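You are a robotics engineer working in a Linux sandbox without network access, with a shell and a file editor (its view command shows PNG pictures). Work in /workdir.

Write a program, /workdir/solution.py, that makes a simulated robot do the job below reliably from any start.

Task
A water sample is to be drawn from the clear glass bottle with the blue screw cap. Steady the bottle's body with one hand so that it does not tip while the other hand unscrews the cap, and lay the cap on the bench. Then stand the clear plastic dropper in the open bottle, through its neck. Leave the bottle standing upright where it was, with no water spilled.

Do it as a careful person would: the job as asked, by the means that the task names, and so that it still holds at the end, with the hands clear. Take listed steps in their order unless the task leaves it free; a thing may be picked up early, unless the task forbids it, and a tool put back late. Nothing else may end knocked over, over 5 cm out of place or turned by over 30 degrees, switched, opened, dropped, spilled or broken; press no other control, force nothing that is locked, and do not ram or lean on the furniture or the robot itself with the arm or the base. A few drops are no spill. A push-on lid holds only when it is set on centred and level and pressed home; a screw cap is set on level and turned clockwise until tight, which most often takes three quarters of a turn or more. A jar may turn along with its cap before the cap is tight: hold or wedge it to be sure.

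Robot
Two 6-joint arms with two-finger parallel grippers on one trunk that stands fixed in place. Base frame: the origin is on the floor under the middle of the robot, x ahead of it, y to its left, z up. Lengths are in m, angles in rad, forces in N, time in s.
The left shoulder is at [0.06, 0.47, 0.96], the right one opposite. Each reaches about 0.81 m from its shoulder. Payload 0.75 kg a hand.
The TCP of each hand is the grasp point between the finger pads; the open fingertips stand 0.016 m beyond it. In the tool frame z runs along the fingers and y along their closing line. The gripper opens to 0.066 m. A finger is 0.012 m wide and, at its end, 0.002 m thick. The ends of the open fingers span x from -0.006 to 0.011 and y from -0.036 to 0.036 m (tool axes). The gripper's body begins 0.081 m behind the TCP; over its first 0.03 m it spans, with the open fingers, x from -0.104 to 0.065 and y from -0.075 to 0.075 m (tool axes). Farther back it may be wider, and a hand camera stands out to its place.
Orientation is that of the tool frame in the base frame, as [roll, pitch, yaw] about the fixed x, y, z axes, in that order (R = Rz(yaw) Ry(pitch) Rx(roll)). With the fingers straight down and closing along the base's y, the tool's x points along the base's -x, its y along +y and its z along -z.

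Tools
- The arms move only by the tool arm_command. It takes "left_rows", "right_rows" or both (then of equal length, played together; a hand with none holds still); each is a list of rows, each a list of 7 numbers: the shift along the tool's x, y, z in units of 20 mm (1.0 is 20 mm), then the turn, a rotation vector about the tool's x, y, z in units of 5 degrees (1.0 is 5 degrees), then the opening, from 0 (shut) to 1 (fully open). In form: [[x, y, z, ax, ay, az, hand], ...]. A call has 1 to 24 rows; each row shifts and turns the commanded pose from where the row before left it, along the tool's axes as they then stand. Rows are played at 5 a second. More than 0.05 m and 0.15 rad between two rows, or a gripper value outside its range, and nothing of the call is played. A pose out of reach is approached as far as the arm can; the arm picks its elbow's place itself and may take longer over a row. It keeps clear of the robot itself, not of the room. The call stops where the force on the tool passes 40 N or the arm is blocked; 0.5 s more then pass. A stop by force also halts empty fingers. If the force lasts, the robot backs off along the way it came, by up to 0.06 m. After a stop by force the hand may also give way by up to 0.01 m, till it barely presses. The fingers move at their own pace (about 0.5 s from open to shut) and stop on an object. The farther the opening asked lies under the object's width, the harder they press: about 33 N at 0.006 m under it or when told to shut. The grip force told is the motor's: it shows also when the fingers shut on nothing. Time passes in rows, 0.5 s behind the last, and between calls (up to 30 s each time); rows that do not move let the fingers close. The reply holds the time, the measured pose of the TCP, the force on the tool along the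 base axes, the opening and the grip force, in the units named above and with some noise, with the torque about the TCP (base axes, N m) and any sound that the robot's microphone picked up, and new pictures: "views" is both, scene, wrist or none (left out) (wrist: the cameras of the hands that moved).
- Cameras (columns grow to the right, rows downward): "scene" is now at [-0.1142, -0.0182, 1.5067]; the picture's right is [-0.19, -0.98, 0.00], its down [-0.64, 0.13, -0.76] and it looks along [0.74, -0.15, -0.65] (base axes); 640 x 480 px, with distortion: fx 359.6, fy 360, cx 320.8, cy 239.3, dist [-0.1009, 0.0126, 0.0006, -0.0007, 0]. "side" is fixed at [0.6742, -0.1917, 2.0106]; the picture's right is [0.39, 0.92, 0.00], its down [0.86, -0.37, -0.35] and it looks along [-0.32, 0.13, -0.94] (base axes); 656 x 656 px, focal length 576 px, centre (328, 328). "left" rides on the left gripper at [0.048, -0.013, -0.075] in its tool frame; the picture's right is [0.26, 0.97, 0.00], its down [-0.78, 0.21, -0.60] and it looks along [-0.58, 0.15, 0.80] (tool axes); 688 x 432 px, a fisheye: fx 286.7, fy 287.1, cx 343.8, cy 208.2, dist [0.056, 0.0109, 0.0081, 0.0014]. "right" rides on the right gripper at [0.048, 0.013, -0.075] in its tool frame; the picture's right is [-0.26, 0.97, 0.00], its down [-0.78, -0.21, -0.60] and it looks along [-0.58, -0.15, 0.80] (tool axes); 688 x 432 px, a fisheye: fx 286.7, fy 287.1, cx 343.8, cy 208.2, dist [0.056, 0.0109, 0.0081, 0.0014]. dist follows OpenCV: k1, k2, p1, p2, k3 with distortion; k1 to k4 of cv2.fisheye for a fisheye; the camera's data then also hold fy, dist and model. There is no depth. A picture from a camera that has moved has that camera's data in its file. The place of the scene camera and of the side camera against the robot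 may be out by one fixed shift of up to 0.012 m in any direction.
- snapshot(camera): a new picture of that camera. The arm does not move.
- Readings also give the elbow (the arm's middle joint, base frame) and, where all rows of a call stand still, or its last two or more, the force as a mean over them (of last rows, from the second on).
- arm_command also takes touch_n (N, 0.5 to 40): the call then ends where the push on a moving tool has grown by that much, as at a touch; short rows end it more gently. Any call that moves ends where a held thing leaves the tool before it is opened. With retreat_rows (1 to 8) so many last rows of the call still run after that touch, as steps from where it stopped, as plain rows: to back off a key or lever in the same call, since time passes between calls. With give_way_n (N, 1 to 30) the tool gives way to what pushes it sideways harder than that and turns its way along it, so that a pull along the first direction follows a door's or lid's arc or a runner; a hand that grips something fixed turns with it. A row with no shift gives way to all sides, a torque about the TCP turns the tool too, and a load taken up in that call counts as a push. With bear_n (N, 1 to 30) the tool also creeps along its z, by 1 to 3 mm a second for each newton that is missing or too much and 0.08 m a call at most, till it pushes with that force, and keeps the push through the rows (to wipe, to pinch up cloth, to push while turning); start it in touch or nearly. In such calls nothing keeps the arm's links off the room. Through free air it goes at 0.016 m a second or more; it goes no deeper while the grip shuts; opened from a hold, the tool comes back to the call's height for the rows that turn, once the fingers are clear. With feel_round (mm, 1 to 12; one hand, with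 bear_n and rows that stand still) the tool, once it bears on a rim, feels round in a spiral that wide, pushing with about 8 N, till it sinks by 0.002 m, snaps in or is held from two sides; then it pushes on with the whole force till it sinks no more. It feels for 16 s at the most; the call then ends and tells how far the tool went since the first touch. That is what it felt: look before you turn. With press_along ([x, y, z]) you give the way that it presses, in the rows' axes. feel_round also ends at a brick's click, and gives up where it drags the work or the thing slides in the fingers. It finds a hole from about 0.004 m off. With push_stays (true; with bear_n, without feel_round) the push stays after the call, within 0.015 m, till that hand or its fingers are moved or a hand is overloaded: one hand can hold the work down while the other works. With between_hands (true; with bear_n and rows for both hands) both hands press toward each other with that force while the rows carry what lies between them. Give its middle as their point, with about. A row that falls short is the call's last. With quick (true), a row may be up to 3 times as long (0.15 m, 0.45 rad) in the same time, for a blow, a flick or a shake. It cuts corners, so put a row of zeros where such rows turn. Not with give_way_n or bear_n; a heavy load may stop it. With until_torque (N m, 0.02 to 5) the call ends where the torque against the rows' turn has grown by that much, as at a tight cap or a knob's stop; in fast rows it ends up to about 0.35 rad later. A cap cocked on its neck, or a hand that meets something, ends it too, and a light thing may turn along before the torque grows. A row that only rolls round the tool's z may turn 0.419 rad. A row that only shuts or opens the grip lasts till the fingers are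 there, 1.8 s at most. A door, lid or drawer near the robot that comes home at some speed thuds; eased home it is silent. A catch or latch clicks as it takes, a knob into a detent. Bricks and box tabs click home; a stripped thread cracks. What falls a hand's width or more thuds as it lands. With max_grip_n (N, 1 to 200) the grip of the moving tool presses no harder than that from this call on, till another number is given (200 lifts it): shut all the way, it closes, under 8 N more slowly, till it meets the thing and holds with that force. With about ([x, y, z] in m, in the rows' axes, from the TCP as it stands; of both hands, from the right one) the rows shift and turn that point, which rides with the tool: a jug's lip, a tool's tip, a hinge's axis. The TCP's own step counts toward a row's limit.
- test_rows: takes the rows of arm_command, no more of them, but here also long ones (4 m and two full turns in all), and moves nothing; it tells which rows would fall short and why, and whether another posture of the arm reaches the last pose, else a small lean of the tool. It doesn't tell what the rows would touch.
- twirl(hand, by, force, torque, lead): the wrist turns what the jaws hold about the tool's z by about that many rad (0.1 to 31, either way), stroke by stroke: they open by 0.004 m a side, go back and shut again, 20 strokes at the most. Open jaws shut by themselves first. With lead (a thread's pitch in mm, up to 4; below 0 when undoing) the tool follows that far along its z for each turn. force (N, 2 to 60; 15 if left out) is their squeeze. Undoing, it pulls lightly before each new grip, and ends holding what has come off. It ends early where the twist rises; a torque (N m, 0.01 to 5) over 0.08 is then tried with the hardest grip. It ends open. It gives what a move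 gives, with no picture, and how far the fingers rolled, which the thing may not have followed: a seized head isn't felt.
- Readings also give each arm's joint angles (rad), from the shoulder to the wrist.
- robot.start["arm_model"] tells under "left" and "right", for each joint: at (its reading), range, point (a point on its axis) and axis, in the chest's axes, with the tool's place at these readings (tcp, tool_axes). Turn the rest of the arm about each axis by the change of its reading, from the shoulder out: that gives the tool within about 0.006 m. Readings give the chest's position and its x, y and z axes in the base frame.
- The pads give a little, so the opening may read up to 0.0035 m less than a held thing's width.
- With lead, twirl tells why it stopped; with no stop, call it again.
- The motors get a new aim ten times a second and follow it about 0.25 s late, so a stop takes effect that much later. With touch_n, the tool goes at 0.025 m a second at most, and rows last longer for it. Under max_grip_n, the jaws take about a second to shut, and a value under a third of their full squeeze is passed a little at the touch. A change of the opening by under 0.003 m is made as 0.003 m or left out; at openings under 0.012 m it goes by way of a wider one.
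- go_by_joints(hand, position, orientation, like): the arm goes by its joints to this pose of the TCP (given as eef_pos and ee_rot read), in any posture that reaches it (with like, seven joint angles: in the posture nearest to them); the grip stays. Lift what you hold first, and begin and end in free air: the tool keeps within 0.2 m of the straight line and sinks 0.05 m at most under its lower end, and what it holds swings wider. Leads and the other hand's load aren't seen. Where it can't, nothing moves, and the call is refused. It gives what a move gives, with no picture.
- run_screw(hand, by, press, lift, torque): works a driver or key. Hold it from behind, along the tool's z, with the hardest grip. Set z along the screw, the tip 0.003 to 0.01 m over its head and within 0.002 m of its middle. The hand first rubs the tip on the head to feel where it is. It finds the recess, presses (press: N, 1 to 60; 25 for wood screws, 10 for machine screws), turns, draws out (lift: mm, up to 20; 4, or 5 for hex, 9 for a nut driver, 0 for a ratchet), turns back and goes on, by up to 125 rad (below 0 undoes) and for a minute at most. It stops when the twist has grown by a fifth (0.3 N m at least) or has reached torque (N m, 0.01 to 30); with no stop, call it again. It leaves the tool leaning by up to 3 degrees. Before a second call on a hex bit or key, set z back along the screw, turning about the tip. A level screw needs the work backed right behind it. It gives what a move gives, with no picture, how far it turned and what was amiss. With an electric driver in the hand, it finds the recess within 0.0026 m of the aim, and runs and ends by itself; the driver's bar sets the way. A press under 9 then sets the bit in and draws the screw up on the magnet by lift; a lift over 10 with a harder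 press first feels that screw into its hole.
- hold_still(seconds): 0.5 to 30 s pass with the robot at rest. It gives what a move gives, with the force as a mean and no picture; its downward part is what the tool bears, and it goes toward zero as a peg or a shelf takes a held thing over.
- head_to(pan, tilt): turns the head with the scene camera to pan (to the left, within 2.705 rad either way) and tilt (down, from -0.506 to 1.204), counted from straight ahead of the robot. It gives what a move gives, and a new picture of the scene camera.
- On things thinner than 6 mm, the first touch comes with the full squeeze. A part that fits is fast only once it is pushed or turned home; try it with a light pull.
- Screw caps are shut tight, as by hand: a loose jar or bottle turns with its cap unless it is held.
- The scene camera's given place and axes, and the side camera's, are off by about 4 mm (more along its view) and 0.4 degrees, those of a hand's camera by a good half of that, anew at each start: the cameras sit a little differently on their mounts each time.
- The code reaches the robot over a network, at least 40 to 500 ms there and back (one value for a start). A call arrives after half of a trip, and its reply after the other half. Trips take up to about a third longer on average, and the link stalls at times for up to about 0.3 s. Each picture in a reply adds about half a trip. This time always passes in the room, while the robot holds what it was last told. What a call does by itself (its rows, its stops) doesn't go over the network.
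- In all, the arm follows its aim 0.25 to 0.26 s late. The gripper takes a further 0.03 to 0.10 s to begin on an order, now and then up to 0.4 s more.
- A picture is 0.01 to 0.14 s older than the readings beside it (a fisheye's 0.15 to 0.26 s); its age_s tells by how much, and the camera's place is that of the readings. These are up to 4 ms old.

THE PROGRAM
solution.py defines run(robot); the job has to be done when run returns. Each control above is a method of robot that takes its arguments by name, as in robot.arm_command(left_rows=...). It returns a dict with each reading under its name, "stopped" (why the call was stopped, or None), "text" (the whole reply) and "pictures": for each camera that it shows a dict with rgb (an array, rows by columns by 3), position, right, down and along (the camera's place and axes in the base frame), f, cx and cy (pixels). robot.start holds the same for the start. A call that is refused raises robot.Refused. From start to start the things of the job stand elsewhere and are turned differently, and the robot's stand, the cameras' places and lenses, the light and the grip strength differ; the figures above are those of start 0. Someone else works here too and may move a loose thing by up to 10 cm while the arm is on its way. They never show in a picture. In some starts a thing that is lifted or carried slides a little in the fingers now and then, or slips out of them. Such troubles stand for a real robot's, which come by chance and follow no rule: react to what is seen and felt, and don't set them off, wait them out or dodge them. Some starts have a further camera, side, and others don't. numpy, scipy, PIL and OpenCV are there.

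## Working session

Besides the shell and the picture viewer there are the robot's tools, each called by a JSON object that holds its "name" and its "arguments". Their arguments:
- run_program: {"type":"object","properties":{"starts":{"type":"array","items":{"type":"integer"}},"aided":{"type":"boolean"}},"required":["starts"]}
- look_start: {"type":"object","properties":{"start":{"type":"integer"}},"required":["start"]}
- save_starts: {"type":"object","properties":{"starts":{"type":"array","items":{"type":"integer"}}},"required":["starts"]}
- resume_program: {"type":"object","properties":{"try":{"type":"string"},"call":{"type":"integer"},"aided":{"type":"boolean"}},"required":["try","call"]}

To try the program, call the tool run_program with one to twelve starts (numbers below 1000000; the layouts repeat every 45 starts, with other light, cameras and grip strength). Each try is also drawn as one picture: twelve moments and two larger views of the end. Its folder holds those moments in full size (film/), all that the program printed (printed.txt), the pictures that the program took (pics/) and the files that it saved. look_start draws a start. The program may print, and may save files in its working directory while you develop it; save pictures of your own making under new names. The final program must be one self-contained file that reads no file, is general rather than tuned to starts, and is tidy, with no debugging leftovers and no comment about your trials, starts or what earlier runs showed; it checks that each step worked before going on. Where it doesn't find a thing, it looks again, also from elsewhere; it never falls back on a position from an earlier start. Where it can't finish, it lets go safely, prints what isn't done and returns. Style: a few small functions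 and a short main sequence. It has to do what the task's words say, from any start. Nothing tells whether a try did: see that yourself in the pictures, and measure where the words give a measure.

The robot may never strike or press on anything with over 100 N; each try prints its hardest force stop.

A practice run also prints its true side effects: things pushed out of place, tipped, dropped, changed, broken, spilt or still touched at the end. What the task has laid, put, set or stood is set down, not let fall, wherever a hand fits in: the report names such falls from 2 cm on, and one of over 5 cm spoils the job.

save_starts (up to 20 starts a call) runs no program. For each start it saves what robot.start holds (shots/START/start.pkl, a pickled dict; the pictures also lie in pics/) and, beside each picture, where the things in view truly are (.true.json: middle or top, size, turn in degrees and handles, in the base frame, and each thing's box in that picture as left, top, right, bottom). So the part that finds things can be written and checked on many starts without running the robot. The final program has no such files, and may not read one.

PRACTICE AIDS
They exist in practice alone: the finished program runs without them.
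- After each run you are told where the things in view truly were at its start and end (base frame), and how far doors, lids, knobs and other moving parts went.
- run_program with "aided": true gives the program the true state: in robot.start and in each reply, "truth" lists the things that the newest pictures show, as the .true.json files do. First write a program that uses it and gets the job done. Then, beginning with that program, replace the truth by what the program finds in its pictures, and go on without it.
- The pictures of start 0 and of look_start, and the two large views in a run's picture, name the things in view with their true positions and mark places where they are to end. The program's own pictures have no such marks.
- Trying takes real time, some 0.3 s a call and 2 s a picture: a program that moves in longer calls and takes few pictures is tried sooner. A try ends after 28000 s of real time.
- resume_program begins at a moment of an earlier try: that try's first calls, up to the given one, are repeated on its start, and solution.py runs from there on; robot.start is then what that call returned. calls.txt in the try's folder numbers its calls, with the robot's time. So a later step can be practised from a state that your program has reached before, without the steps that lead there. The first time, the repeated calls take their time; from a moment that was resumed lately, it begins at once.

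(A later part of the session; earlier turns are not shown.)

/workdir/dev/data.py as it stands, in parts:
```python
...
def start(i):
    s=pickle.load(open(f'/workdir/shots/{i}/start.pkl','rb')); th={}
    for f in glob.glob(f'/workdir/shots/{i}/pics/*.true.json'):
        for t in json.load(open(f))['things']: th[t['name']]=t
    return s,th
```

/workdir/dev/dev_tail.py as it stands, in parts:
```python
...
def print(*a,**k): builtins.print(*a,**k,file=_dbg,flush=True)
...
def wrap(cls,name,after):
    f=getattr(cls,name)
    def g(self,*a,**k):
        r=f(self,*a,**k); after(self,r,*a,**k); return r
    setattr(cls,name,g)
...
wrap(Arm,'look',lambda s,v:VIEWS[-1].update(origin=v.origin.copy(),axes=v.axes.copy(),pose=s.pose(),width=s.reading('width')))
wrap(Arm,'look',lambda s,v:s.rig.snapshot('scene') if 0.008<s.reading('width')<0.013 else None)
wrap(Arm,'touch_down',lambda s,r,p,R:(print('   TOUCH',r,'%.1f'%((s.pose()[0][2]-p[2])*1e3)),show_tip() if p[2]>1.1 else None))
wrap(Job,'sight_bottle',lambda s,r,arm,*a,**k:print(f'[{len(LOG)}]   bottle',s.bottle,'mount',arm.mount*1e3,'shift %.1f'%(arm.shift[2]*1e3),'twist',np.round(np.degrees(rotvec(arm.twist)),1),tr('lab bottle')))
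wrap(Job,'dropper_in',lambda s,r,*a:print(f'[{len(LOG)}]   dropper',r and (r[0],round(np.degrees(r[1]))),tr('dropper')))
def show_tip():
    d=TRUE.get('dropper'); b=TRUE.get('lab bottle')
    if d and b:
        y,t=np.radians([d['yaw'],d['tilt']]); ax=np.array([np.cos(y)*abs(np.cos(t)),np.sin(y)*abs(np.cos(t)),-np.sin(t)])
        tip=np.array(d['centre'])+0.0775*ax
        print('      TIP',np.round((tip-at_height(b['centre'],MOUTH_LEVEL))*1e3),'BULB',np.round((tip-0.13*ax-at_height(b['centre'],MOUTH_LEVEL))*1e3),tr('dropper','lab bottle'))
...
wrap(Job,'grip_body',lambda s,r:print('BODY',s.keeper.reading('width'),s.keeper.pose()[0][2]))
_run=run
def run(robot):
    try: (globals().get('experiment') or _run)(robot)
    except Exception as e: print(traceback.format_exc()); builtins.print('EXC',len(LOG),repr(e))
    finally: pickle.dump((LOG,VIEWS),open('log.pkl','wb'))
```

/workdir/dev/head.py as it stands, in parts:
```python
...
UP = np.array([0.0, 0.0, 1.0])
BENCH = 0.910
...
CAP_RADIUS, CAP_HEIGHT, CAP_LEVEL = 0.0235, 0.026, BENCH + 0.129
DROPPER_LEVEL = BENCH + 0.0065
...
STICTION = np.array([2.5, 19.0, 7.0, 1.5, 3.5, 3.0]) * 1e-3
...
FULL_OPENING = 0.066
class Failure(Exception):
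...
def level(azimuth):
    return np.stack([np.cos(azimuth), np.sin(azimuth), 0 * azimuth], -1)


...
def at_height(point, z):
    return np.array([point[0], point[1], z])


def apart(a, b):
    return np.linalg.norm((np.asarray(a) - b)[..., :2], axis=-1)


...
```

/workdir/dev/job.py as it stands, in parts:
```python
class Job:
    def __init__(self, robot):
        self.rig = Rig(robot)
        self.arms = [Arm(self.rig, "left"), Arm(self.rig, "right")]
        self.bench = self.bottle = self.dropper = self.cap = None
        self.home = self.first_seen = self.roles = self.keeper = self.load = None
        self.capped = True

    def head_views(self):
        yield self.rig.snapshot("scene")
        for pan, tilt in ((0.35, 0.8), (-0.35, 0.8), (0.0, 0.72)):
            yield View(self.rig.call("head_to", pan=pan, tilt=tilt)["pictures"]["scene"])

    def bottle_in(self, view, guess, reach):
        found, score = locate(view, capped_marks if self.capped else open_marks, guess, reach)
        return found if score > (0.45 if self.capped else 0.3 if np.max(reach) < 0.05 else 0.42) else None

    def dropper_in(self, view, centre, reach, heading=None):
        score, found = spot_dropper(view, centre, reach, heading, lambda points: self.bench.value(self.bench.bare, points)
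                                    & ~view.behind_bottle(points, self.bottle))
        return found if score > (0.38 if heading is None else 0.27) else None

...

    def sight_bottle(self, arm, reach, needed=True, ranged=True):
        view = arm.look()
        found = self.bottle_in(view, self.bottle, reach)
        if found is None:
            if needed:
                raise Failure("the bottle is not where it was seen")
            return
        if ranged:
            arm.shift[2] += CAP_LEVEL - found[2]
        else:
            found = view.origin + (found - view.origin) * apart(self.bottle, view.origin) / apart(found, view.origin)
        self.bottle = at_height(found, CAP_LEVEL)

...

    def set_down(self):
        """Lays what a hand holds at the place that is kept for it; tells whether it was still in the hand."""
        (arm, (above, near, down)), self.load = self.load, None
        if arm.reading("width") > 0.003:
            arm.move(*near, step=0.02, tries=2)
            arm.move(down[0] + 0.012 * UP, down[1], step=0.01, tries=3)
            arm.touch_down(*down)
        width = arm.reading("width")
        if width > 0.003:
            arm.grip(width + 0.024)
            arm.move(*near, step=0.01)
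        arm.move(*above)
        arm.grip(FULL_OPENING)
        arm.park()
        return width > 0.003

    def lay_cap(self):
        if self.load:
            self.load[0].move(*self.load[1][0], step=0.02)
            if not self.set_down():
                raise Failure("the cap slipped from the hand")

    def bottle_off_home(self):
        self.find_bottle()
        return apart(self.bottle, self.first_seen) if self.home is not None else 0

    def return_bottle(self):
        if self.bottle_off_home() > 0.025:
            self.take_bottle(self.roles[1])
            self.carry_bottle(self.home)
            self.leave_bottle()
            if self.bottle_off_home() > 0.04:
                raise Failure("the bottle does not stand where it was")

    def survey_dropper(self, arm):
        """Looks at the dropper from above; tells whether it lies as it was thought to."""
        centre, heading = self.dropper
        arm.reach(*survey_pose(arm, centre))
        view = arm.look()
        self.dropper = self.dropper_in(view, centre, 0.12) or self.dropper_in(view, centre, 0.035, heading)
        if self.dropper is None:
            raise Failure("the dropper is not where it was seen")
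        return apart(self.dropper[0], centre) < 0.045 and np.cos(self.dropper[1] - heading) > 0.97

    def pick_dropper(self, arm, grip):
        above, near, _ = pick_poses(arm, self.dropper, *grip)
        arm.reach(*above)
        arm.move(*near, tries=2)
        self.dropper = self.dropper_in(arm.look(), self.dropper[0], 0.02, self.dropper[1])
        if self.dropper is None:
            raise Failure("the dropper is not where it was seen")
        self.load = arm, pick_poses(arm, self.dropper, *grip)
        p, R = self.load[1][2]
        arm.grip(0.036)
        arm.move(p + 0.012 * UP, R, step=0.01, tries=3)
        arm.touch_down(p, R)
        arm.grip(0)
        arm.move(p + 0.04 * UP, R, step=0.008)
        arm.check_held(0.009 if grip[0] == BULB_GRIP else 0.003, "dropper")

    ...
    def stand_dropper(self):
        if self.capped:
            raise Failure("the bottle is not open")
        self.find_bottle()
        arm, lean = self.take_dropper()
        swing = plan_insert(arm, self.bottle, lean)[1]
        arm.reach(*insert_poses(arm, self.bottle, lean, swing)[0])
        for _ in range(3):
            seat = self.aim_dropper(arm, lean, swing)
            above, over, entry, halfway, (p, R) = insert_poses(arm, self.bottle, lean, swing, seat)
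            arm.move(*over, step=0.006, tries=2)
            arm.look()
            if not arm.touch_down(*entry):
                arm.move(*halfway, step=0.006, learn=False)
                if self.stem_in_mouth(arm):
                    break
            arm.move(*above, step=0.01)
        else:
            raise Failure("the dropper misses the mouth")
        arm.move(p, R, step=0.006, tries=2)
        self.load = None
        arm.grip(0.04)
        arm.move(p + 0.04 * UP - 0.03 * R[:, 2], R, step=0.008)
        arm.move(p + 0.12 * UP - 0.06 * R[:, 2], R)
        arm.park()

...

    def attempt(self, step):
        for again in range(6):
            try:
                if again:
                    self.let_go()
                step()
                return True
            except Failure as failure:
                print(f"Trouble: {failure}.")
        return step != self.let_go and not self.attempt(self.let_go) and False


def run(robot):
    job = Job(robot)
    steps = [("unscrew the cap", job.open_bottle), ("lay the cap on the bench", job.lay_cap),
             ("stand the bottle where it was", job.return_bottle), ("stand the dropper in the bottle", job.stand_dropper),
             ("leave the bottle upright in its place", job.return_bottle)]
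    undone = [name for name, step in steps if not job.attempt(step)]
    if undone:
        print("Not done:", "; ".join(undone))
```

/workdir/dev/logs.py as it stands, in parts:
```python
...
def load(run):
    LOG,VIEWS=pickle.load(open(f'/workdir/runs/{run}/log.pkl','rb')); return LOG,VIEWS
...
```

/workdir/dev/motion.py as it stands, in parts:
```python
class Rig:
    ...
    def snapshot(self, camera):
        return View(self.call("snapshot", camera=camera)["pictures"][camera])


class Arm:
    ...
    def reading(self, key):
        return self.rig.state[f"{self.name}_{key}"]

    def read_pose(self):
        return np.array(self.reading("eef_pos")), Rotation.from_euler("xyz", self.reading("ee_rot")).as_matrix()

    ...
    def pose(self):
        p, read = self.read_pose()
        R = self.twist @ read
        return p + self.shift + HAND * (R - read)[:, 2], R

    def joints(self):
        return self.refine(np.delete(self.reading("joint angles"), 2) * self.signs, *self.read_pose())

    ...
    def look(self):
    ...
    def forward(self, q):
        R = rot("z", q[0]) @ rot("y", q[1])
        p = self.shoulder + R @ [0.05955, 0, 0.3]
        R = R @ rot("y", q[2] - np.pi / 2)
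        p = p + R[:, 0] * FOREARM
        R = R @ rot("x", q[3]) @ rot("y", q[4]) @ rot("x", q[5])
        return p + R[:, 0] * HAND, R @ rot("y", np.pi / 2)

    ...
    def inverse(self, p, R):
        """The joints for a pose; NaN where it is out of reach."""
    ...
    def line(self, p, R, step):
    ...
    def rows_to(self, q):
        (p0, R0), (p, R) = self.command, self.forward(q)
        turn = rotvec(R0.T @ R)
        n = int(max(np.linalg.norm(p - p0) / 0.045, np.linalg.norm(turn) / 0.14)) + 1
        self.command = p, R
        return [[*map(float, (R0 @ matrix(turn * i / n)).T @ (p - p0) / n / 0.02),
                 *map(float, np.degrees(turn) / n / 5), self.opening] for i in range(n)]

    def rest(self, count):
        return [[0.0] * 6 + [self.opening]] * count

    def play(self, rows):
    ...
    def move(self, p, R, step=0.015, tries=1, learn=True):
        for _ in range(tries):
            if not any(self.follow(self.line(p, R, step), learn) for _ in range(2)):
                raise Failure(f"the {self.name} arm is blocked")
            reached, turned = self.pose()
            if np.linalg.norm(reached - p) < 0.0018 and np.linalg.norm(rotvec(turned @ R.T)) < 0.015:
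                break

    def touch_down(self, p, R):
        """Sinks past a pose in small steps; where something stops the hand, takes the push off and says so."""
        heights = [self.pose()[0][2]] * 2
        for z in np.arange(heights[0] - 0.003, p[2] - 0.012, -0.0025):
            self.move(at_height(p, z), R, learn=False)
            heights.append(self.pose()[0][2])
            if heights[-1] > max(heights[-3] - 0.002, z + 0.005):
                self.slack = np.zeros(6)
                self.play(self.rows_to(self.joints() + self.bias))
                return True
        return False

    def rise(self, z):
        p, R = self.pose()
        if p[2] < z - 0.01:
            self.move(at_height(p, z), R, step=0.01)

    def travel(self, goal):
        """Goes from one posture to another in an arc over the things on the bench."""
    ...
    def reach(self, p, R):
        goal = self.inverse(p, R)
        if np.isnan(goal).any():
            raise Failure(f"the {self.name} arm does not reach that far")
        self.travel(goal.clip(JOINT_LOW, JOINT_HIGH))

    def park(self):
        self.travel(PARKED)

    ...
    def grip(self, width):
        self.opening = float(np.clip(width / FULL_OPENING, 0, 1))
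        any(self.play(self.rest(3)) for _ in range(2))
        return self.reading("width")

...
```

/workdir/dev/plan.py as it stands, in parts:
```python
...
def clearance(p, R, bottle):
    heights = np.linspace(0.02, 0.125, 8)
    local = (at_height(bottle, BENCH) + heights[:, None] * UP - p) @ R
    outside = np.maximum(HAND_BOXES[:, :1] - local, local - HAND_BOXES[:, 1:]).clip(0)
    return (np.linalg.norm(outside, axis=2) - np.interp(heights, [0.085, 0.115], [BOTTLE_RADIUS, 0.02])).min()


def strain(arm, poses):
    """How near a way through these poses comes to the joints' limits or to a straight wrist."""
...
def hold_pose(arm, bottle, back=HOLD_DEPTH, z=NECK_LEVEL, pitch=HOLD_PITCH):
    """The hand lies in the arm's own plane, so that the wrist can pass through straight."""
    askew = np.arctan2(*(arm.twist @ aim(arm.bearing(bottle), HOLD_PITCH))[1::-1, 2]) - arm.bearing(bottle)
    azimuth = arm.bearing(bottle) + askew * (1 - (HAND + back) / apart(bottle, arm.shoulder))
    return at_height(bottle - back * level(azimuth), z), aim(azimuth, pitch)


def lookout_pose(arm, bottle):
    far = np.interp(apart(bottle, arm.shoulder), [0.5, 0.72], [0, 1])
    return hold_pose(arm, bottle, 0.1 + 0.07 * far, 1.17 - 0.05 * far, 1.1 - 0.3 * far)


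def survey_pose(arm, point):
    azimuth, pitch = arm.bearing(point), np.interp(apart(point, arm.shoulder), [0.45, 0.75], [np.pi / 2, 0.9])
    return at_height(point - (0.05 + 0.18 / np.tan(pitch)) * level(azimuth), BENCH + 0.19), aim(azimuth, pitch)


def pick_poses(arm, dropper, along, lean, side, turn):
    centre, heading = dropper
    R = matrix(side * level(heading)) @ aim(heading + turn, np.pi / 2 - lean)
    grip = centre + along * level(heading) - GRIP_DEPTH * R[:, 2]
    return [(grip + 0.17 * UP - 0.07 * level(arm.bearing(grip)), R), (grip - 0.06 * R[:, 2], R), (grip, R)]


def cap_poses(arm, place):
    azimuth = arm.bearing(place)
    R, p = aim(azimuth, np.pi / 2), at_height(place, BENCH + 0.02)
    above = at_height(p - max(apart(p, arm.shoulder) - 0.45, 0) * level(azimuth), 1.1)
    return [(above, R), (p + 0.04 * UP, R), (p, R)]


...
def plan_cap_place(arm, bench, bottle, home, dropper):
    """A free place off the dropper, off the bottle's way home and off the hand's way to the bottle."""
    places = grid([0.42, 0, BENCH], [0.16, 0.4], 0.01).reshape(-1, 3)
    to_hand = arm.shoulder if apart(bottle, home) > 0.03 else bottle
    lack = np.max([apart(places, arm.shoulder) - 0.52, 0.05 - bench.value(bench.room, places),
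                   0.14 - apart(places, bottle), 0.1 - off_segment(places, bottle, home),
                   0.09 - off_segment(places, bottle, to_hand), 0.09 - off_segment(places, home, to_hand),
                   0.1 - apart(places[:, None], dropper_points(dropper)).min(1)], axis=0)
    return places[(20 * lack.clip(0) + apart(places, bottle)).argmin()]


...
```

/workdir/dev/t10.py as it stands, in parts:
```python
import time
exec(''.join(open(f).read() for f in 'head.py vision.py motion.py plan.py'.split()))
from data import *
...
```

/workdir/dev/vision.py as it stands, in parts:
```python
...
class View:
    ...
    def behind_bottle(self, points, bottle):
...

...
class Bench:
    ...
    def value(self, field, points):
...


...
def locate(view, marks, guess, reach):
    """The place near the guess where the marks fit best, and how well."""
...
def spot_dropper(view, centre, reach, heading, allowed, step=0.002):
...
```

View /workdir/v/a.jpg

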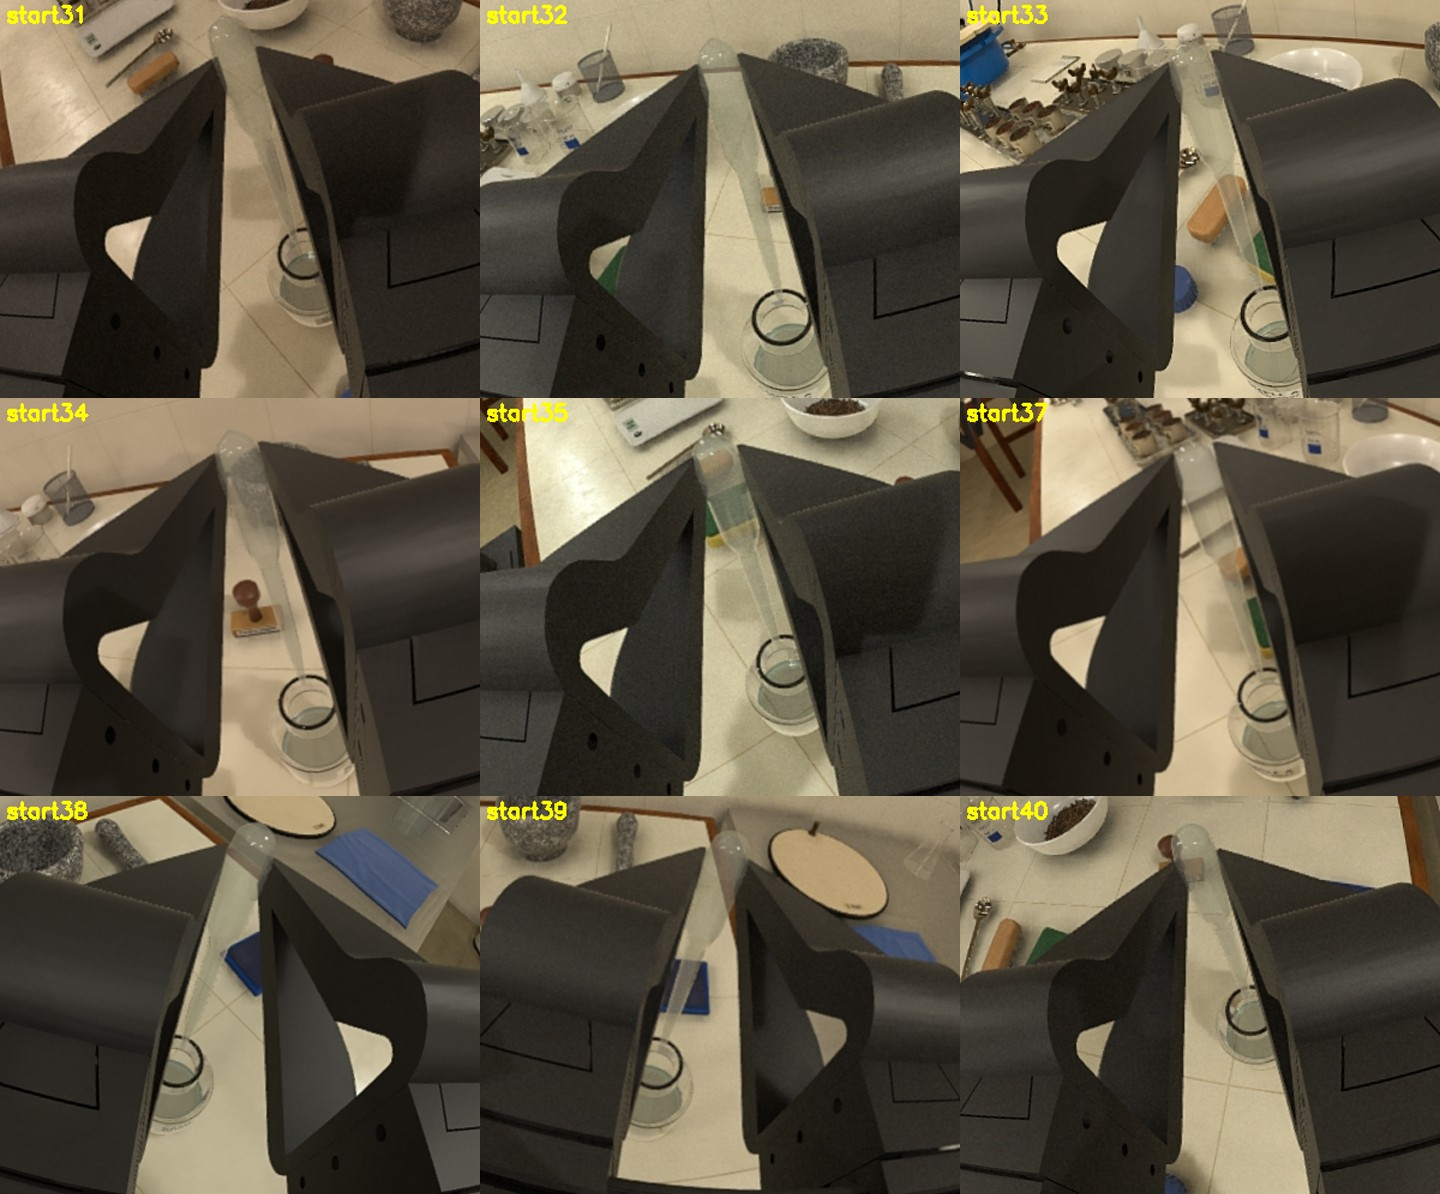

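```bash
cd /workdir/dev && for f in head vision motion plan job dev_tail; do cp $f.py ${f}_v6.py; done
python3 - <<'E'
import re
def sub(f,a,b):
    s=open(f).read(); assert s.count(a)==1,(f,a,s.count(a)); open(f,'w').write(s.replace(a,b))
s=open('motion.py').read()
a=s[s.index('    def touch_down'):s.index('    def rise')]
sub('motion.py',a,'''    def touch_down(self, p, R):
        """Sinks past a pose in small steps; where something stops the hand, takes the push off and says so."""
        path, heights = self.line(p - 0.025 * UP, R, 0.0025), [self.pose()[0][2]] * 3
        change = path[-1] - self.joints()
        self.slack = np.where(np.abs(change) > 0.003, np.sign(change), self.slack)
        for q in path:
            self.play(self.rows_to(q + self.bias + STICTION * self.slack) + self.rest(1))
            heights.append(self.pose()[0][2])
            if heights[-1] < p[2] - 0.008:
                return False
            lag, started = self.read_pose()[0][2] - self.forward(q)[0][2], heights[-1] < heights[0] - 0.002
            if heights[-1] > heights[-4] - 0.0025 and lag > (0.005 if started else 0.014):
                break
        self.slack = np.zeros(6)
        self.play(self.rows_to(self.joints() + self.bias))
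        return True

''')
sub('plan.py','''def survey_pose(''','''def watch_pose(arm, bottle):
    back = np.interp(apart(bottle, arm.shoulder), [0.35, 0.75, 1.0], [0.16, 0.2, 0.42])
    return hold_pose(arm, bottle, back, 1.15, 0.8)


def survey_pose(''')
sub('plan.py','''    return places[(20 * lack.clip(0) + apart(places, bottle)).argmin()]''','''    return places[(20 * lack.clip(0) + 3 * (0.08 - room).clip(0) + apart(places, bottle)).argmin()]''')
sub('plan.py','''    to_hand = arm.shoulder if apart(bottle, home) > 0.03 else bottle
    lack = np.max([apart(places, arm.shoulder) - 0.52, 0.05 - bench.value(bench.room, places),
''','''    to_hand, room = arm.shoulder if apart(bottle, home) > 0.03 else bottle, bench.value(bench.room, places)
    lack = np.max([apart(places, arm.shoulder) - 0.52, 0.05 - room,
''')
sub('job.py','''        self.capped = True

    def head_views(self):
        yield self.rig.snapshot("scene")
        for pan, tilt in ((0.35, 0.8), (-0.35, 0.8), (0.0, 0.72)):
''','''        self.capped, self.dropped, self.decoys = True, False, []

    def head_views(self):
        for pan, tilt in (self.rig.robot.start["head pan, tilt"], (0.35, 0.8), (-0.35, 0.8), (0.0, 0.72)):
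''')
s=open('job.py').read()
a=s[s.index('    def dropper_in'):s.index('    def sight_bottle')]
sub('job.py',a,'''    def dropper_in(self, view, centre, reach, heading=None, decoys=()):
        def allowed(points):
            off_decoys = np.all([apart(points, decoy) > 0.06 for decoy in decoys], axis=0)
            return self.bench.value(self.bench.bare, points) & off_decoys & ~view.behind_bottle(points, self.bottle)
        score, found = spot_dropper(view, centre, reach, heading, allowed)
        return found if score > (0.38 if heading is None else 0.27) else None

    def find_bottle(self):
        for view in self.head_views():
            found = None if self.capped else self.bottle_in(view, self.bottle, 0.045)
            if found is None:
                found = self.bottle_in(view, np.array([0.5, 0, CAP_LEVEL]), [0.26, 0.38])
            if found is not None:
                self.bottle = at_height(found, CAP_LEVEL)
                self.bench = self.bench or Bench(view, self.bottle)
                return
        if self.home is None:
            raise Failure("the bottle is not in sight")
        carrier = self.roles[1]
        carrier.reach(*lookout_pose(carrier, self.bottle))
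        self.sight_bottle(carrier, 0.045)
        carrier.park()
        self.bottle = self.bottle + self.first_seen - self.home

    def find_dropper(self):
        """Where the head does not see it, the hands are to look where it was last, or else behind the bottle."""
        areas = [(self.dropper[0], 0.12)] if self.dropper else []
        for view in self.head_views():
            for area in areas + [(np.array([0.45, 0, DROPPER_LEVEL]), [0.2, 0.36])]:
                found = self.dropper_in(view, *area, decoys=self.decoys)
                if found:
                    self.dropper = found
                    return
        self.dropper, self.decoys = self.dropper or [at_height(self.bottle + [0.1, 0, 0], DROPPER_LEVEL), 0.0], []

''')
sub('job.py','''        if self.dropper is None:
            raise Failure("the dropper is not where it was seen")
        return apart''','''        if self.dropper is None:
            self.decoys.append(centre)
            raise Failure("the dropper is not where it was seen")
        return apart''')
sub('job.py','''        self.dropper = self.dropper_in(arm.look(), self.dropper[0], 0.02, self.dropper[1])
        if self.dropper is None:
            raise Failure("the dropper is not where it was seen")
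        self.load = arm, pick_poses(arm, self.dropper, *grip)
''','''        found = self.dropper_in(arm.look(), self.dropper[0], 0.02, self.dropper[1])
        if found is None:
            raise Failure("the dropper is not where it was seen")
        self.dropper, self.load = found, (arm, pick_poses(arm, found, *grip))
''')
s=open('job.py').read()
a=s[s.index('    def set_down'):s.index('    def bottle_off_home')]
sub('job.py',a,'''    def set_down(self):
        """Lays what a hand holds at the place that is kept for it."""
        arm, (above, near, down) = self.load
        if arm.reading("width") > 0.003:
            arm.move(*near, step=0.02, tries=2)
            arm.move(down[0] + 0.012 * UP, down[1], step=0.01, tries=3)
            arm.touch_down(*down)
        self.load, self.dropped = None, arm.reading("width") < 0.003
        if not self.dropped:
            arm.grip(arm.reading("width") + 0.024)
            arm.move(*near, step=0.01)
        arm.move(*above)
        arm.grip(FULL_OPENING)
        arm.park()

    def take_up_cap(self):
        for view in self.head_views():
            cap, score = locate(view, cap_marks, np.array([0.45, 0, BENCH + CAP_HEIGHT / 2]), [0.22, 0.4])
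            if score > 0.6:
                break
        else:
            raise Failure("the cap is not in sight")
        self.cap, arm = cap, min(self.arms, key=lambda arm: apart(cap, arm.shoulder))
        if strain(arm, cap_poses(arm, cap)) > 1.5 or clearance(*cap_poses(arm, cap)[2], self.bottle) < 0.02:
            raise Failure("the cap lies out of reach")
        arm.reach(*survey_pose(arm, cap))
        cap, score = locate(arm.look(), cap_marks, cap, 0.045)
        if score < 0.45:
            raise Failure("the cap is not where it was seen")
        above, near, (p, R) = cap_poses(arm, cap)
        arm.reach(*above)
        arm.move(*near, tries=2)
        arm.move(p, R, step=0.008, tries=2)
        arm.grip(0)
        self.cap = plan_cap_place(arm, self.bench, self.bottle, self.home, self.dropper)
        self.load = arm, cap_poses(arm, self.cap)
        arm.move(*above)

    def lay_cap(self):
        if self.dropped:
            self.take_up_cap()
        if self.load:
            self.load[0].move(*self.load[1][0], step=0.02)
            self.set_down()
        if self.capped or self.dropped:
            raise Failure("the cap is not in the hand")

''')
sub('job.py','''            arm.move(*over, step=0.006, tries=2)
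            arm.look()
''','''            arm.move(*over, step=0.006, tries=2)
            arm.look()
            arm.move(*over, step=0.006, tries=2)
''')
s=open('job.py').read()
a=s[s.index('    def attempt'):s.index('def run(')]
sub('job.py',a,'''    def attempt(self, step):
        """Does a step; after any trouble, puts down what is held and begins it anew."""
        for _ in range(6):
            if succeeds(step):
                return True
            any(succeeds(self.let_go) for _ in range(3))
        return False


def succeeds(step):
    try:
        step()
    except Failure as failure:
        print(f"Trouble: {failure}.")
        return False
    return True


''')
sub('dev_tail.py','''wrap(Arm,'look',lambda s,v:s.rig.snapshot('scene') if 0.008<s.reading('width')<0.013 else None)
''','')
sub('dev_tail.py','''wrap(Job,'dropper_in',lambda s,r,*a:''','''wrap(Job,'dropper_in',lambda s,r,*a,**k:''')
sub('dev_tail.py','''_run=run
''','''_td=Arm.touch_down
def td(self,p,R):
    if p[2]>1.1:
        other=[a for a in JOB.arms if a is not self][0]
        print('OBSERVE'); other.reach(*watch_pose(other,JOB.bottle)); other.look(); VIEWS[-1].update(tag='watch',guess=JOB.bottle.copy()); self.look(); VIEWS[-1].update(tag='own',guess=JOB.bottle.copy()); show_tip()
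        r=_td(self,p,R); other.look(); VIEWS[-1].update(tag='watch2',guess=JOB.bottle.copy()); other.park(); return r
    return _td(self,p,R)
Arm.touch_down=td
wrap(Job,'__init__',lambda s,r,robot:globals().update(JOB=s))
_run=run
''')
E
sh build.sh dev_tail.py; cat t10.py | head -50; cat > t55.py <<'E'
import pickle,json,glob
exec(open('head.py').read()+open('vision.py').read()+open('motion.py').read()+open('plan.py').read())
np.set_printoptions(precision=2,suppress=True)
class R_: pass
r=R_(); r.start=pickle.load(open('/workdir/shots/0/start.pkl','rb')); rig=Rig(r); arms=[Arm(rig,'left'),Arm(rig,'right')]
a=arms[0]
for D in np.arange(0.35,1.01,0.05):
    b=at_height(a.shoulder+D*level(np.array(-0.6)),CAP_LEVEL); print(round(D,2),a.inverse(*watch_pose(a,b)),strain(a,[watch_pose(a,b)]))
E
python3 t55.py
```

```text
import time
exec(''.join(open(f).read() for f in 'head.py vision.py motion.py plan.py'.split()))
from data import *
from mont import mont
class Rb: pass
np.set_printoptions(precision=2,suppress=True,linewidth=200)
ims=[]
for i in range(45):
    s,th=start(i); rb=Rb(); rb.start=s; rig=Rig(rb); arms=[Arm(rig,'left'),Arm(rig,'right')]
    v=View(s['pictures']['scene']); d=th['dropper']; B=at_height(locate(v,capped_marks,np.array([0.5,0,CAP_LEVEL]),[0.26,0.38])[0],CAP_LEVEL); b=Bench(v,B)
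    D=(at_height(d['centre'],DROPPER_LEVEL),np.radians(d['yaw'])); t=time.time()
    B=at_height(th['lab bottle']['centre'],CAP_LEVEL)
    spot,K,H,T=plan_spot(arms,b,B,D); cap=plan_cap_place(T,b,B if K is H else spot,B,D)
    c,a,g=plan_pick(arms,D,B); D2=None; txt='%.2f %s %s'%(c,a.name[0],g[1:3])
    if c>0.8:
        c,a,g=plan_fetch(arms,D,B); D2=plan_lay(arms,a,g,b,D,B,cap); txt+=' | fetch %.2f %s %s'%(c,a.name[0],np.round(g,3))
        if D2 is not None: c,a,g=plan_pick(arms,D2,B); txt+=' -> %.2f %s %s'%(c,a.name[0],g[1:3])
        else: txt+=' NONE'
    print(i,'K',K.name[0],'H',H.name[0],txt,'t %.1f'%(time.time()-t))
    pts=grid([0.48,0.02,BENCH],[0.28,0.40],0.0025)
    im=(v.sample(v.rgb,pts)[:,:,::-1]*(0.6+0.4*(b.value(b.room,pts)>0))[...,None]).astype(np.uint8).copy()
    q=lambda p:tuple(np.round((np.array(p)[:2]-pts[0,0,:2])/0.0025).astype(int)[::-1])
    for DD,col in((D,(0,0,255)),(D2,(255,0,255))):
        if DD is not None: P=dropper_points(DD); cv2.line(im,q(P[0]),q(P[-1]),col,2); cv2.line(im,q(P[0]),q(P[2]),col,5)
    cv2.circle(im,q(B),14,(255,0,0),2); cv2.circle(im,q(spot),14,(0,160,0) if K is H else (0,140,255),2); cv2.line(im,q(B),q(spot),(0,160,0)); cv2.circle(im,q(cap),9,(255,0,0),-1)
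    im=im[::-1,::-1].copy(); cv2.putText(im,str(i),(5,20),0,0.7,(0,255,255),2); ims.append(im)
mont(ims,'../v/a.jpg',7,0.85)
0.35 [-0.6  -1.01  2.16  0.    1.23 -0.  ] 4.854108010493044e-17
0.4 [-0.6  -0.86  2.12 -0.    1.12  0.  ] 8.215768301638898e-19
0.45 [-0.6  -0.71  2.06 -0.    1.03  0.  ] 8.621203531196519e-19
0.5 [-0.6  -0.57  1.97 -0.    0.96  0.  ] 9.001880177850616e-19
0.55 [-0.6  -0.42  1.87 -0.    0.92  0.  ] 1.946235634167324e-17
0.6 [-0.6  -0.27  1.75  0.    0.9  -0.  ] 1.888019226026603e-17
0.65 [-0.6  -0.12  1.6  -0.    0.89  0.  ] 9.463013440782963e-19
0.7 [-0.6   0.03  1.43 -0.    0.92  0.  ] 1.2467426128876656e-17
0.75 [-0.6   0.19  1.21 -0.    0.97  0.  ] 3.0810823319074514e-17
0.8 [-0.6   0.21  1.18 -0.    0.98  0.  ] 1.8648580778729058e-17
0.85 [-0.6   0.24  1.15  0.    0.99 -0.  ] 5.7701601820126824e-18
0.9 [-0.6   0.26  1.11 -0.    1.    0.  ] 1.8397234256078223e-17
0.95 [-0.6   0.28  1.08 -0.    1.01  0.  ] 1.1702029536615098e-17
1.0 [-0.6   0.31  1.04  0.    1.02  0.  ] 5.644431008936403e-18
```

{"name": "run_program", "arguments": {"starts": [43,44,36,25,26,11,46,48,49,50,51,52], "aided": true}}

```text
start 43: the program ran to its end; ended at 307 s after 184 calls; force stops 0; side effects: none; picture: runs/018_start43/film.png
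truly, at the start (base frame, m): lab bottle middle [0.56, -0.074, 0.978], turned -86.0 degrees; dropper middle [0.357, 0.02, 0.917], turned 121.0 degrees; bench scale tare button middle [0.534, 0.445, 0.929], slid to -0.0 (shut 0.0, open 0.002); bench scale middle [0.62, 0.5, 0.919], turned -90.0 degrees; soil core middle [0.562, 0.692, 0.939], turned -91.0 degrees; sampling spoon middle [0.586, 0.324, 0.914], turned 5.0 degrees; nail brush middle [0.58, 0.23, 0.927], turned 0.0 degrees
truly, at the end (base frame, m): lab bottle middle [0.559, -0.071, 0.978], turned -86.0 degrees; dropper middle [0.559, -0.074, 0.992], turned 75.0 degrees; cap middle [0.44, 0.238, 0.923], turned -47.0 degrees; bench scale middle [0.62, 0.5, 0.919], turned -90.0 degrees; soil core middle [0.562, 0.692, 0.939], turned -91.0 degrees; sampling spoon middle [0.586, 0.324, 0.914], turned 5.0 degrees; nail brush middle [0.58, 0.23, 0.927], turned 0.0 degrees
truly, parts that move: bench scale tare button slides from 0 (shut) to 2 (open) mm: -0 at the start, -0 to -0 on the way, -0 at the end

start 44: the program ran to its end; ended at 506 s after 283 calls; force stops 0; side effects: none; picture: runs/018_start44/film.png
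truly, at the start (base frame, m): lab bottle middle [0.568, 0.113, 0.978], turned 166.0 degrees; dropper middle [0.455, 0.151, 0.917], turned 120.0 degrees; bench scale tare button middle [0.534, 0.545, 0.929], slid to -0.0 (shut 0.0, open 0.002); nail brush middle [0.58, 0.33, 0.927], turned 0.0 degrees; sampling spoon middle [0.586, 0.424, 0.914], turned 5.0 degrees; bench scale middle [0.62, 0.6, 0.919], turned -90.0 degrees; sponge middle [0.57, 0.23, 0.926]
truly, at the end (base frame, m): lab bottle middle [0.57, 0.115, 0.978], turned 173.0 degrees; dropper middle [0.567, 0.119, 0.992], turned -82.0 degrees; bench scale tare button middle [0.534, 0.545, 0.929], slid to -0.0 (shut 0.0, open 0.002); nail brush middle [0.58, 0.33, 0.927], turned 0.0 degrees; sampling spoon middle [0.586, 0.424, 0.914], turned 5.0 degrees; bench scale middle [0.62, 0.6, 0.919], turned -90.0 degrees; sponge middle [0.57, 0.23, 0.926]
truly, parts that move: bench scale tare button slides from 0 (shut) to 2 (open) mm: -0 at the start, -0 to -0 on the way, -0 at the end

start 36: the program ran to its end; ended at 385 s after 212 calls; force stops 0; side effects: none; picture: runs/018_start36/film.png
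truly, at the start (base frame, m): lab bottle middle [0.647, 0.224, 0.978], turned -115.0 degrees; dropper middle [0.412, 0.057, 0.917], turned 44.0 degrees; cap middle [0.647, 0.224, 1.039], turned -115.0 degrees
truly, at the end (base frame, m): lab bottle middle [0.648, 0.224, 0.978], turned -116.0 degrees; dropper middle [0.648, 0.22, 0.993], turned 93.0 degrees; cap middle [0.538, 0.367, 0.923], turned -99.0 degrees; sponge middle [0.62, 0.43, 0.926]; nail brush middle [0.63, 0.53, 0.927], turned 0.0 degrees
truly, parts that move: bench scale tare button slides from 0 (shut) to 2 (open) mm: -0 at the start, -0 to -0 on the way, -0 at the end

start 25: the program ran to its end; ended at 359 s after 203 calls; force stops 0; side effects: none; picture: runs/018_start25/film.png
truly, at the start (base frame, m): lab bottle middle [0.475, -0.1, 0.978], turned 105.0 degrees; dropper middle [0.442, 0.141, 0.917], turned -167.0 degrees; bench scale tare button middle [0.534, 0.595, 0.929], slid to -0.0 (shut 0.0, open 0.002); nail brush middle [0.58, 0.38, 0.927], turned 0.0 degrees; sampling spoon middle [0.586, 0.474, 0.914], turned 5.0 degrees; sponge middle [0.57, 0.28, 0.926]; cap middle [0.475, -0.1, 1.039], turned 105.0 degrees; bench scale middle [0.62, 0.65, 0.919], turned -90.0 degrees
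truly, at the end (base frame, m): lab bottle middle [0.482, -0.101, 0.978], turned 108.0 degrees; dropper middle [0.479, -0.103, 0.992], turned 21.0 degrees; bench scale tare button middle [0.534, 0.595, 0.929], slid to -0.0 (shut 0.0, open 0.002); nail brush middle [0.58, 0.38, 0.927], turned 0.0 degrees; sampling spoon middle [0.586, 0.474, 0.914], turned 5.0 degrees; sponge middle [0.57, 0.28, 0.926]; bench scale middle [0.62, 0.65, 0.919], turned -90.0 degrees
truly, parts that move: bench scale tare button slides from 0 (shut) to 2 (open) mm: -0 at the start, -0 to -0 on the way, -0 at the end

start 26: the program ran to its end; ended at 495 s after 290 calls; force stops 0; side effects: none; picture: runs/018_start26/film.png
truly, at the start (base frame, m): lab bottle middle [0.606, -0.13, 0.978], turned -140.0 degrees; dropper middle [0.409, -0.001, 0.917], turned 160.0 degrees; bench scale tare button middle [0.534, 0.395, 0.929], slid to -0.0 (shut 0.0, open 0.002); soil core middle [0.562, 0.642, 0.939], turned -91.0 degrees; bench scale middle [0.62, 0.45, 0.919], turned -90.0 degrees; soil core middle [0.562, 0.72, 0.939], turned -98.0 degrees; soil core middle [0.638, 0.642, 0.939], turned -70.0 degrees; sampling spoon middle [0.586, 0.274, 0.914], turned 5.0 degrees
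truly, at the end (base frame, m): lab bottle middle [0.602, -0.126, 0.978], turned -150.0 degrees; dropper middle [0.601, -0.127, 0.991], turned 73.0 degrees; bench scale tare button middle [0.534, 0.395, 0.929], slid to -0.0 (shut 0.0, open 0.002); cap middle [0.524, -0.31, 0.923], turned 4.0 degrees; soil core middle [0.562, 0.642, 0.939], turned -91.0 degrees; bench scale middle [0.62, 0.45, 0.919], turned -90.0 degrees; soil core middle [0.638, 0.642, 0.939], turned -70.0 degrees; sampling spoon middle [0.586, 0.274, 0.914], turned 5.0 degrees
truly, parts that move: bench scale tare button slides from 0 (shut) to 2 (open) mm: -0 at the start, -0 to -0 on the way, -0 at the end

start 11: the program ran to its end; ended at 364 s after 207 calls; force stops 0; side effects: none; picture: runs/018_start11/film.png
truly, at the start (base frame, m): lab bottle middle [0.587, -0.114, 0.978], turned 128.0 degrees; dropper middle [0.358, 0.05, 0.917], turned 34.0 degrees; bench scale tare button middle [0.584, 0.345, 0.929], slid to -0.0 (shut 0.0, open 0.002); soil core middle [0.612, 0.592, 0.939], turned -91.0 degrees; soil core middle [0.612, 0.67, 0.939], turned -98.0 degrees; bench scale middle [0.67, 0.4, 0.919], turned -90.0 degrees
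truly, at the end (base frame, m): lab bottle middle [0.588, -0.112, 0.978], turned 128.0 degrees; dropper middle [0.584, -0.111, 0.992], turned 31.0 degrees; cap middle [0.487, -0.291, 0.923], turned -94.0 degrees; bench scale tare button middle [0.584, 0.345, 0.929], slid to -0.0 (shut 0.0, open 0.002); soil core middle [0.612, 0.592, 0.939], turned -91.0 degrees; soil core middle [0.612, 0.67, 0.939], turned -98.0 degrees
truly, parts that move: bench scale tare button slides from 0 (shut) to 2 (open) mm: -0 at the start, -0 to -0 on the way, -0 at the end

start 46: the program ran to its end; ended at 470 s after 245 calls; force stops 0; side effects: none; picture: runs/018_start46/film.png
truly, at the start (base frame, m): lab bottle middle [0.506, 0.038, 0.978], turned 149.0 degrees; dropper middle [0.416, -0.122, 0.917], turned 160.0 degrees; bench scale tare button middle [0.534, 0.495, 0.929], slid to -0.0 (shut 0.0, open 0.002); sampling spoon middle [0.586, 0.374, 0.914], turned 5.0 degrees; bench scale middle [0.62, 0.55, 0.919], turned -90.0 degrees; nail brush middle [0.58, 0.28, 0.927], turned 0.0 degrees; soil core middle [0.562, 0.742, 0.939], turned -91.0 degrees
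truly, at the end (base frame, m): lab bottle middle [0.503, 0.041, 0.978], turned 142.0 degrees; dropper middle [0.498, 0.044, 0.992], turned 8.0 degrees; bench scale tare button middle [0.534, 0.495, 0.929], slid to -0.0 (shut 0.0, open 0.002); cap middle [0.459, 0.221, 0.923], turned -166.0 degrees; sampling spoon middle [0.586, 0.374, 0.914], turned 5.0 degrees; bench scale middle [0.62, 0.55, 0.919], turned -90.0 degrees; nail brush middle [0.58, 0.28, 0.927], turned 0.0 degrees
truly, parts that move: bench scale tare button slides from 0 (shut) to 2 (open) mm: -0 at the start, -0 to -0 on the way, -0 at the end

start 48: the program ran to its end; ended at 279 s after 162 calls; force stops 0; side effects: none; picture: runs/018_start48/film.png
truly, at the start (base frame, m): lab bottle middle [0.442, -0.071, 0.978], turned -7.0 degrees; dropper middle [0.324, -0.253, 0.917], turned 37.0 degrees; bench scale tare button middle [0.534, 0.445, 0.929], slid to -0.0 (shut 0.0, open 0.002); bench scale middle [0.62, 0.5, 0.919], turned -90.0 degrees; soil core middle [0.562, 0.692, 0.939], turned -91.0 degrees; sampling spoon middle [0.586, 0.324, 0.914], turned 5.0 degrees; nail brush middle [0.58, 0.23, 0.927], turned 0.0 degrees; cap middle [0.442, -0.071, 1.039], turned -7.0 degrees
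truly, at the end (base frame, m): lab bottle middle [0.447, -0.077, 0.978], turned -7.0 degrees; dropper middle [0.447, -0.082, 0.992], turned 108.0 degrees; bench scale tare button middle [0.534, 0.445, 0.929], slid to -0.0 (shut 0.0, open 0.002); bench scale middle [0.62, 0.5, 0.919], turned -90.0 degrees; soil core middle [0.562, 0.692, 0.939], turned -91.0 degrees; cap middle [0.48, -0.185, 0.923], turned 114.0 degrees; sampling spoon middle [0.586, 0.324, 0.914], turned 5.0 degrees; nail brush middle [0.58, 0.23, 0.927], turned 0.0 degrees
truly, parts that move: bench scale tare button slides from 0 (shut) to 2 (open) mm: -0 at the start, -0 to -0 on the way, -0 at the end

start 49: the program ran to its end; ended at 356 s after 208 calls; force stops 0; side effects: none; picture: runs/018_start49/film.png
truly, at the start (base frame, m): lab bottle middle [0.474, 0.109, 0.978], turned 106.0 degrees; dropper middle [0.415, 0.014, 0.917], turned 180.0 degrees; bench scale tare button middle [0.534, 0.595, 0.929], slid to -0.0 (shut 0.0, open 0.002); nail brush middle [0.58, 0.38, 0.927], turned 0.0 degrees; sampling spoon middle [0.586, 0.474, 0.914], turned 5.0 degrees; sponge middle [0.57, 0.28, 0.926]; cap middle [0.474, 0.109, 1.039], turned 106.0 degrees; bench scale middle [0.62, 0.65, 0.919], turned -90.0 degrees
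truly, at the end (base frame, m): lab bottle middle [0.481, 0.11, 0.978], turned 106.0 degrees; dropper middle [0.478, 0.106, 0.993], turned 151.0 degrees; cap middle [0.409, 0.278, 0.923], turned 139.0 degrees; bench scale tare button middle [0.534, 0.595, 0.929], slid to -0.0 (shut 0.0, open 0.002); nail brush middle [0.58, 0.38, 0.927], turned 0.0 degrees; sampling spoon middle [0.586, 0.474, 0.914], turned 5.0 degrees; sponge middle [0.57, 0.28, 0.926]; bench scale middle [0.62, 0.65, 0.919], turned -90.0 degrees
truly, parts that move: bench scale tare button slides from 0 (shut) to 2 (open) mm: -0 at the start, -0 to -0 on the way, -0 at the end

start 50: the program ran to its end; ended at 387 s after 237 calls; force stops 0; side effects: none; picture: runs/018_start50/film.png
truly, at the start (base frame, m): lab bottle middle [0.581, -0.107, 0.978], turned -24.0 degrees; dropper middle [0.428, 0.096, 0.917], turned 117.0 degrees; bench scale tare button middle [0.534, 0.495, 0.929], slid to -0.0 (shut 0.0, open 0.002); sampling spoon middle [0.586, 0.374, 0.914], turned 5.0 degrees; bench scale middle [0.62, 0.55, 0.919], turned -90.0 degrees; nail brush middle [0.58, 0.28, 0.927], turned 0.0 degrees; soil core middle [0.562, 0.742, 0.939], turned -91.0 degrees
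truly, at the end (base frame, m): lab bottle middle [0.589, -0.111, 0.978], turned -26.0 degrees; dropper middle [0.586, -0.114, 0.992], turned 130.0 degrees; bench scale tare button middle [0.534, 0.495, 0.929], slid to -0.0 (shut 0.0, open 0.002); sampling spoon middle [0.586, 0.374, 0.914], turned 5.0 degrees; bench scale middle [0.62, 0.55, 0.919], turned -90.0 degrees; nail brush middle [0.58, 0.28, 0.927], turned 0.0 degrees; soil core middle [0.562, 0.742, 0.939], turned -91.0 degrees
truly, parts that move: bench scale tare button slides from 0 (shut) to 2 (open) mm: -0 at the start, -0 to -0 on the way, -0 at the end

start 51: the program ran to its end; ended at 338 s after 217 calls; force stops 0; side effects: none; picture: runs/018_start51/film.png
truly, at the start (base frame, m): lab bottle middle [0.494, -0.036, 0.978], turned -178.0 degrees; dropper middle [0.373, -0.026, 0.917], turned -66.0 degrees; bench scale tare button middle [0.534, 0.545, 0.929], slid to -0.0 (shut 0.0, open 0.002); nail brush middle [0.58, 0.33, 0.927], turned 0.0 degrees; sampling spoon middle [0.586, 0.424, 0.914], turned 5.0 degrees; bench scale middle [0.62, 0.6, 0.919], turned -90.0 degrees; sponge middle [0.57, 0.23, 0.926]
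truly, at the end (base frame, m): lab bottle middle [0.499, -0.033, 0.978], turned -175.0 degrees; dropper middle [0.497, -0.03, 0.992], turned -86.0 degrees; bench scale tare button middle [0.534, 0.545, 0.929], slid to -0.0 (shut 0.0, open 0.002); cap middle [0.43, 0.243, 0.923], turned -135.0 degrees; nail brush middle [0.58, 0.33, 0.927], turned 0.0 degrees; sampling spoon middle [0.586, 0.424, 0.914], turned 5.0 degrees; bench scale middle [0.62, 0.6, 0.919], turned -90.0 degrees; sponge middle [0.57, 0.23, 0.926]
truly, parts that move: bench scale tare button slides from 0 (shut) to 2 (open) mm: -0 at the start, -0 to -0 on the way, -0 at the end

start 52: the program ran to its end; ended at 355 s after 219 calls; force stops 0; side effects: none; picture: runs/018_start52/film.png
truly, at the start (base frame, m): lab bottle middle [0.403, 0.007, 0.978], turned -27.0 degrees; dropper middle [0.295, -0.122, 0.917], turned 11.0 degrees; bench scale tare button middle [0.534, 0.395, 0.929], slid to -0.0 (shut 0.0, open 0.002); soil core middle [0.562, 0.642, 0.939], turned -91.0 degrees; bench scale middle [0.62, 0.45, 0.919], turned -90.0 degrees; soil core middle [0.562, 0.72, 0.939], turned -98.0 degrees; soil core middle [0.638, 0.642, 0.939], turned -70.0 degrees; sampling spoon middle [0.586, 0.274, 0.914], turned 5.0 degrees
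truly, at the end (base frame, m): lab bottle middle [0.403, 0.003, 0.978], turned -22.0 degrees; dropper middle [0.406, 0.005, 0.993], turned -147.0 degrees; bench scale tare button middle [0.534, 0.395, 0.929], slid to -0.0 (shut 0.0, open 0.002); cap middle [0.382, 0.219, 0.923], turned 7.0 degrees; soil core middle [0.562, 0.642, 0.939], turned -91.0 degrees; bench scale middle [0.62, 0.45, 0.919], turned -90.0 degrees; soil core middle [0.562, 0.72, 0.939], turned -98.0 degrees; sampling spoon middle [0.586, 0.274, 0.914], turned 5.0 degrees; soil core middle [0.638, 0.642, 0.939], turned -70.0 degrees
truly, parts that move: bench scale tare button slides from 0 (shut) to 2 (open) mm: -0 at the start, -0 to -0 on the way, -0 at the end
```

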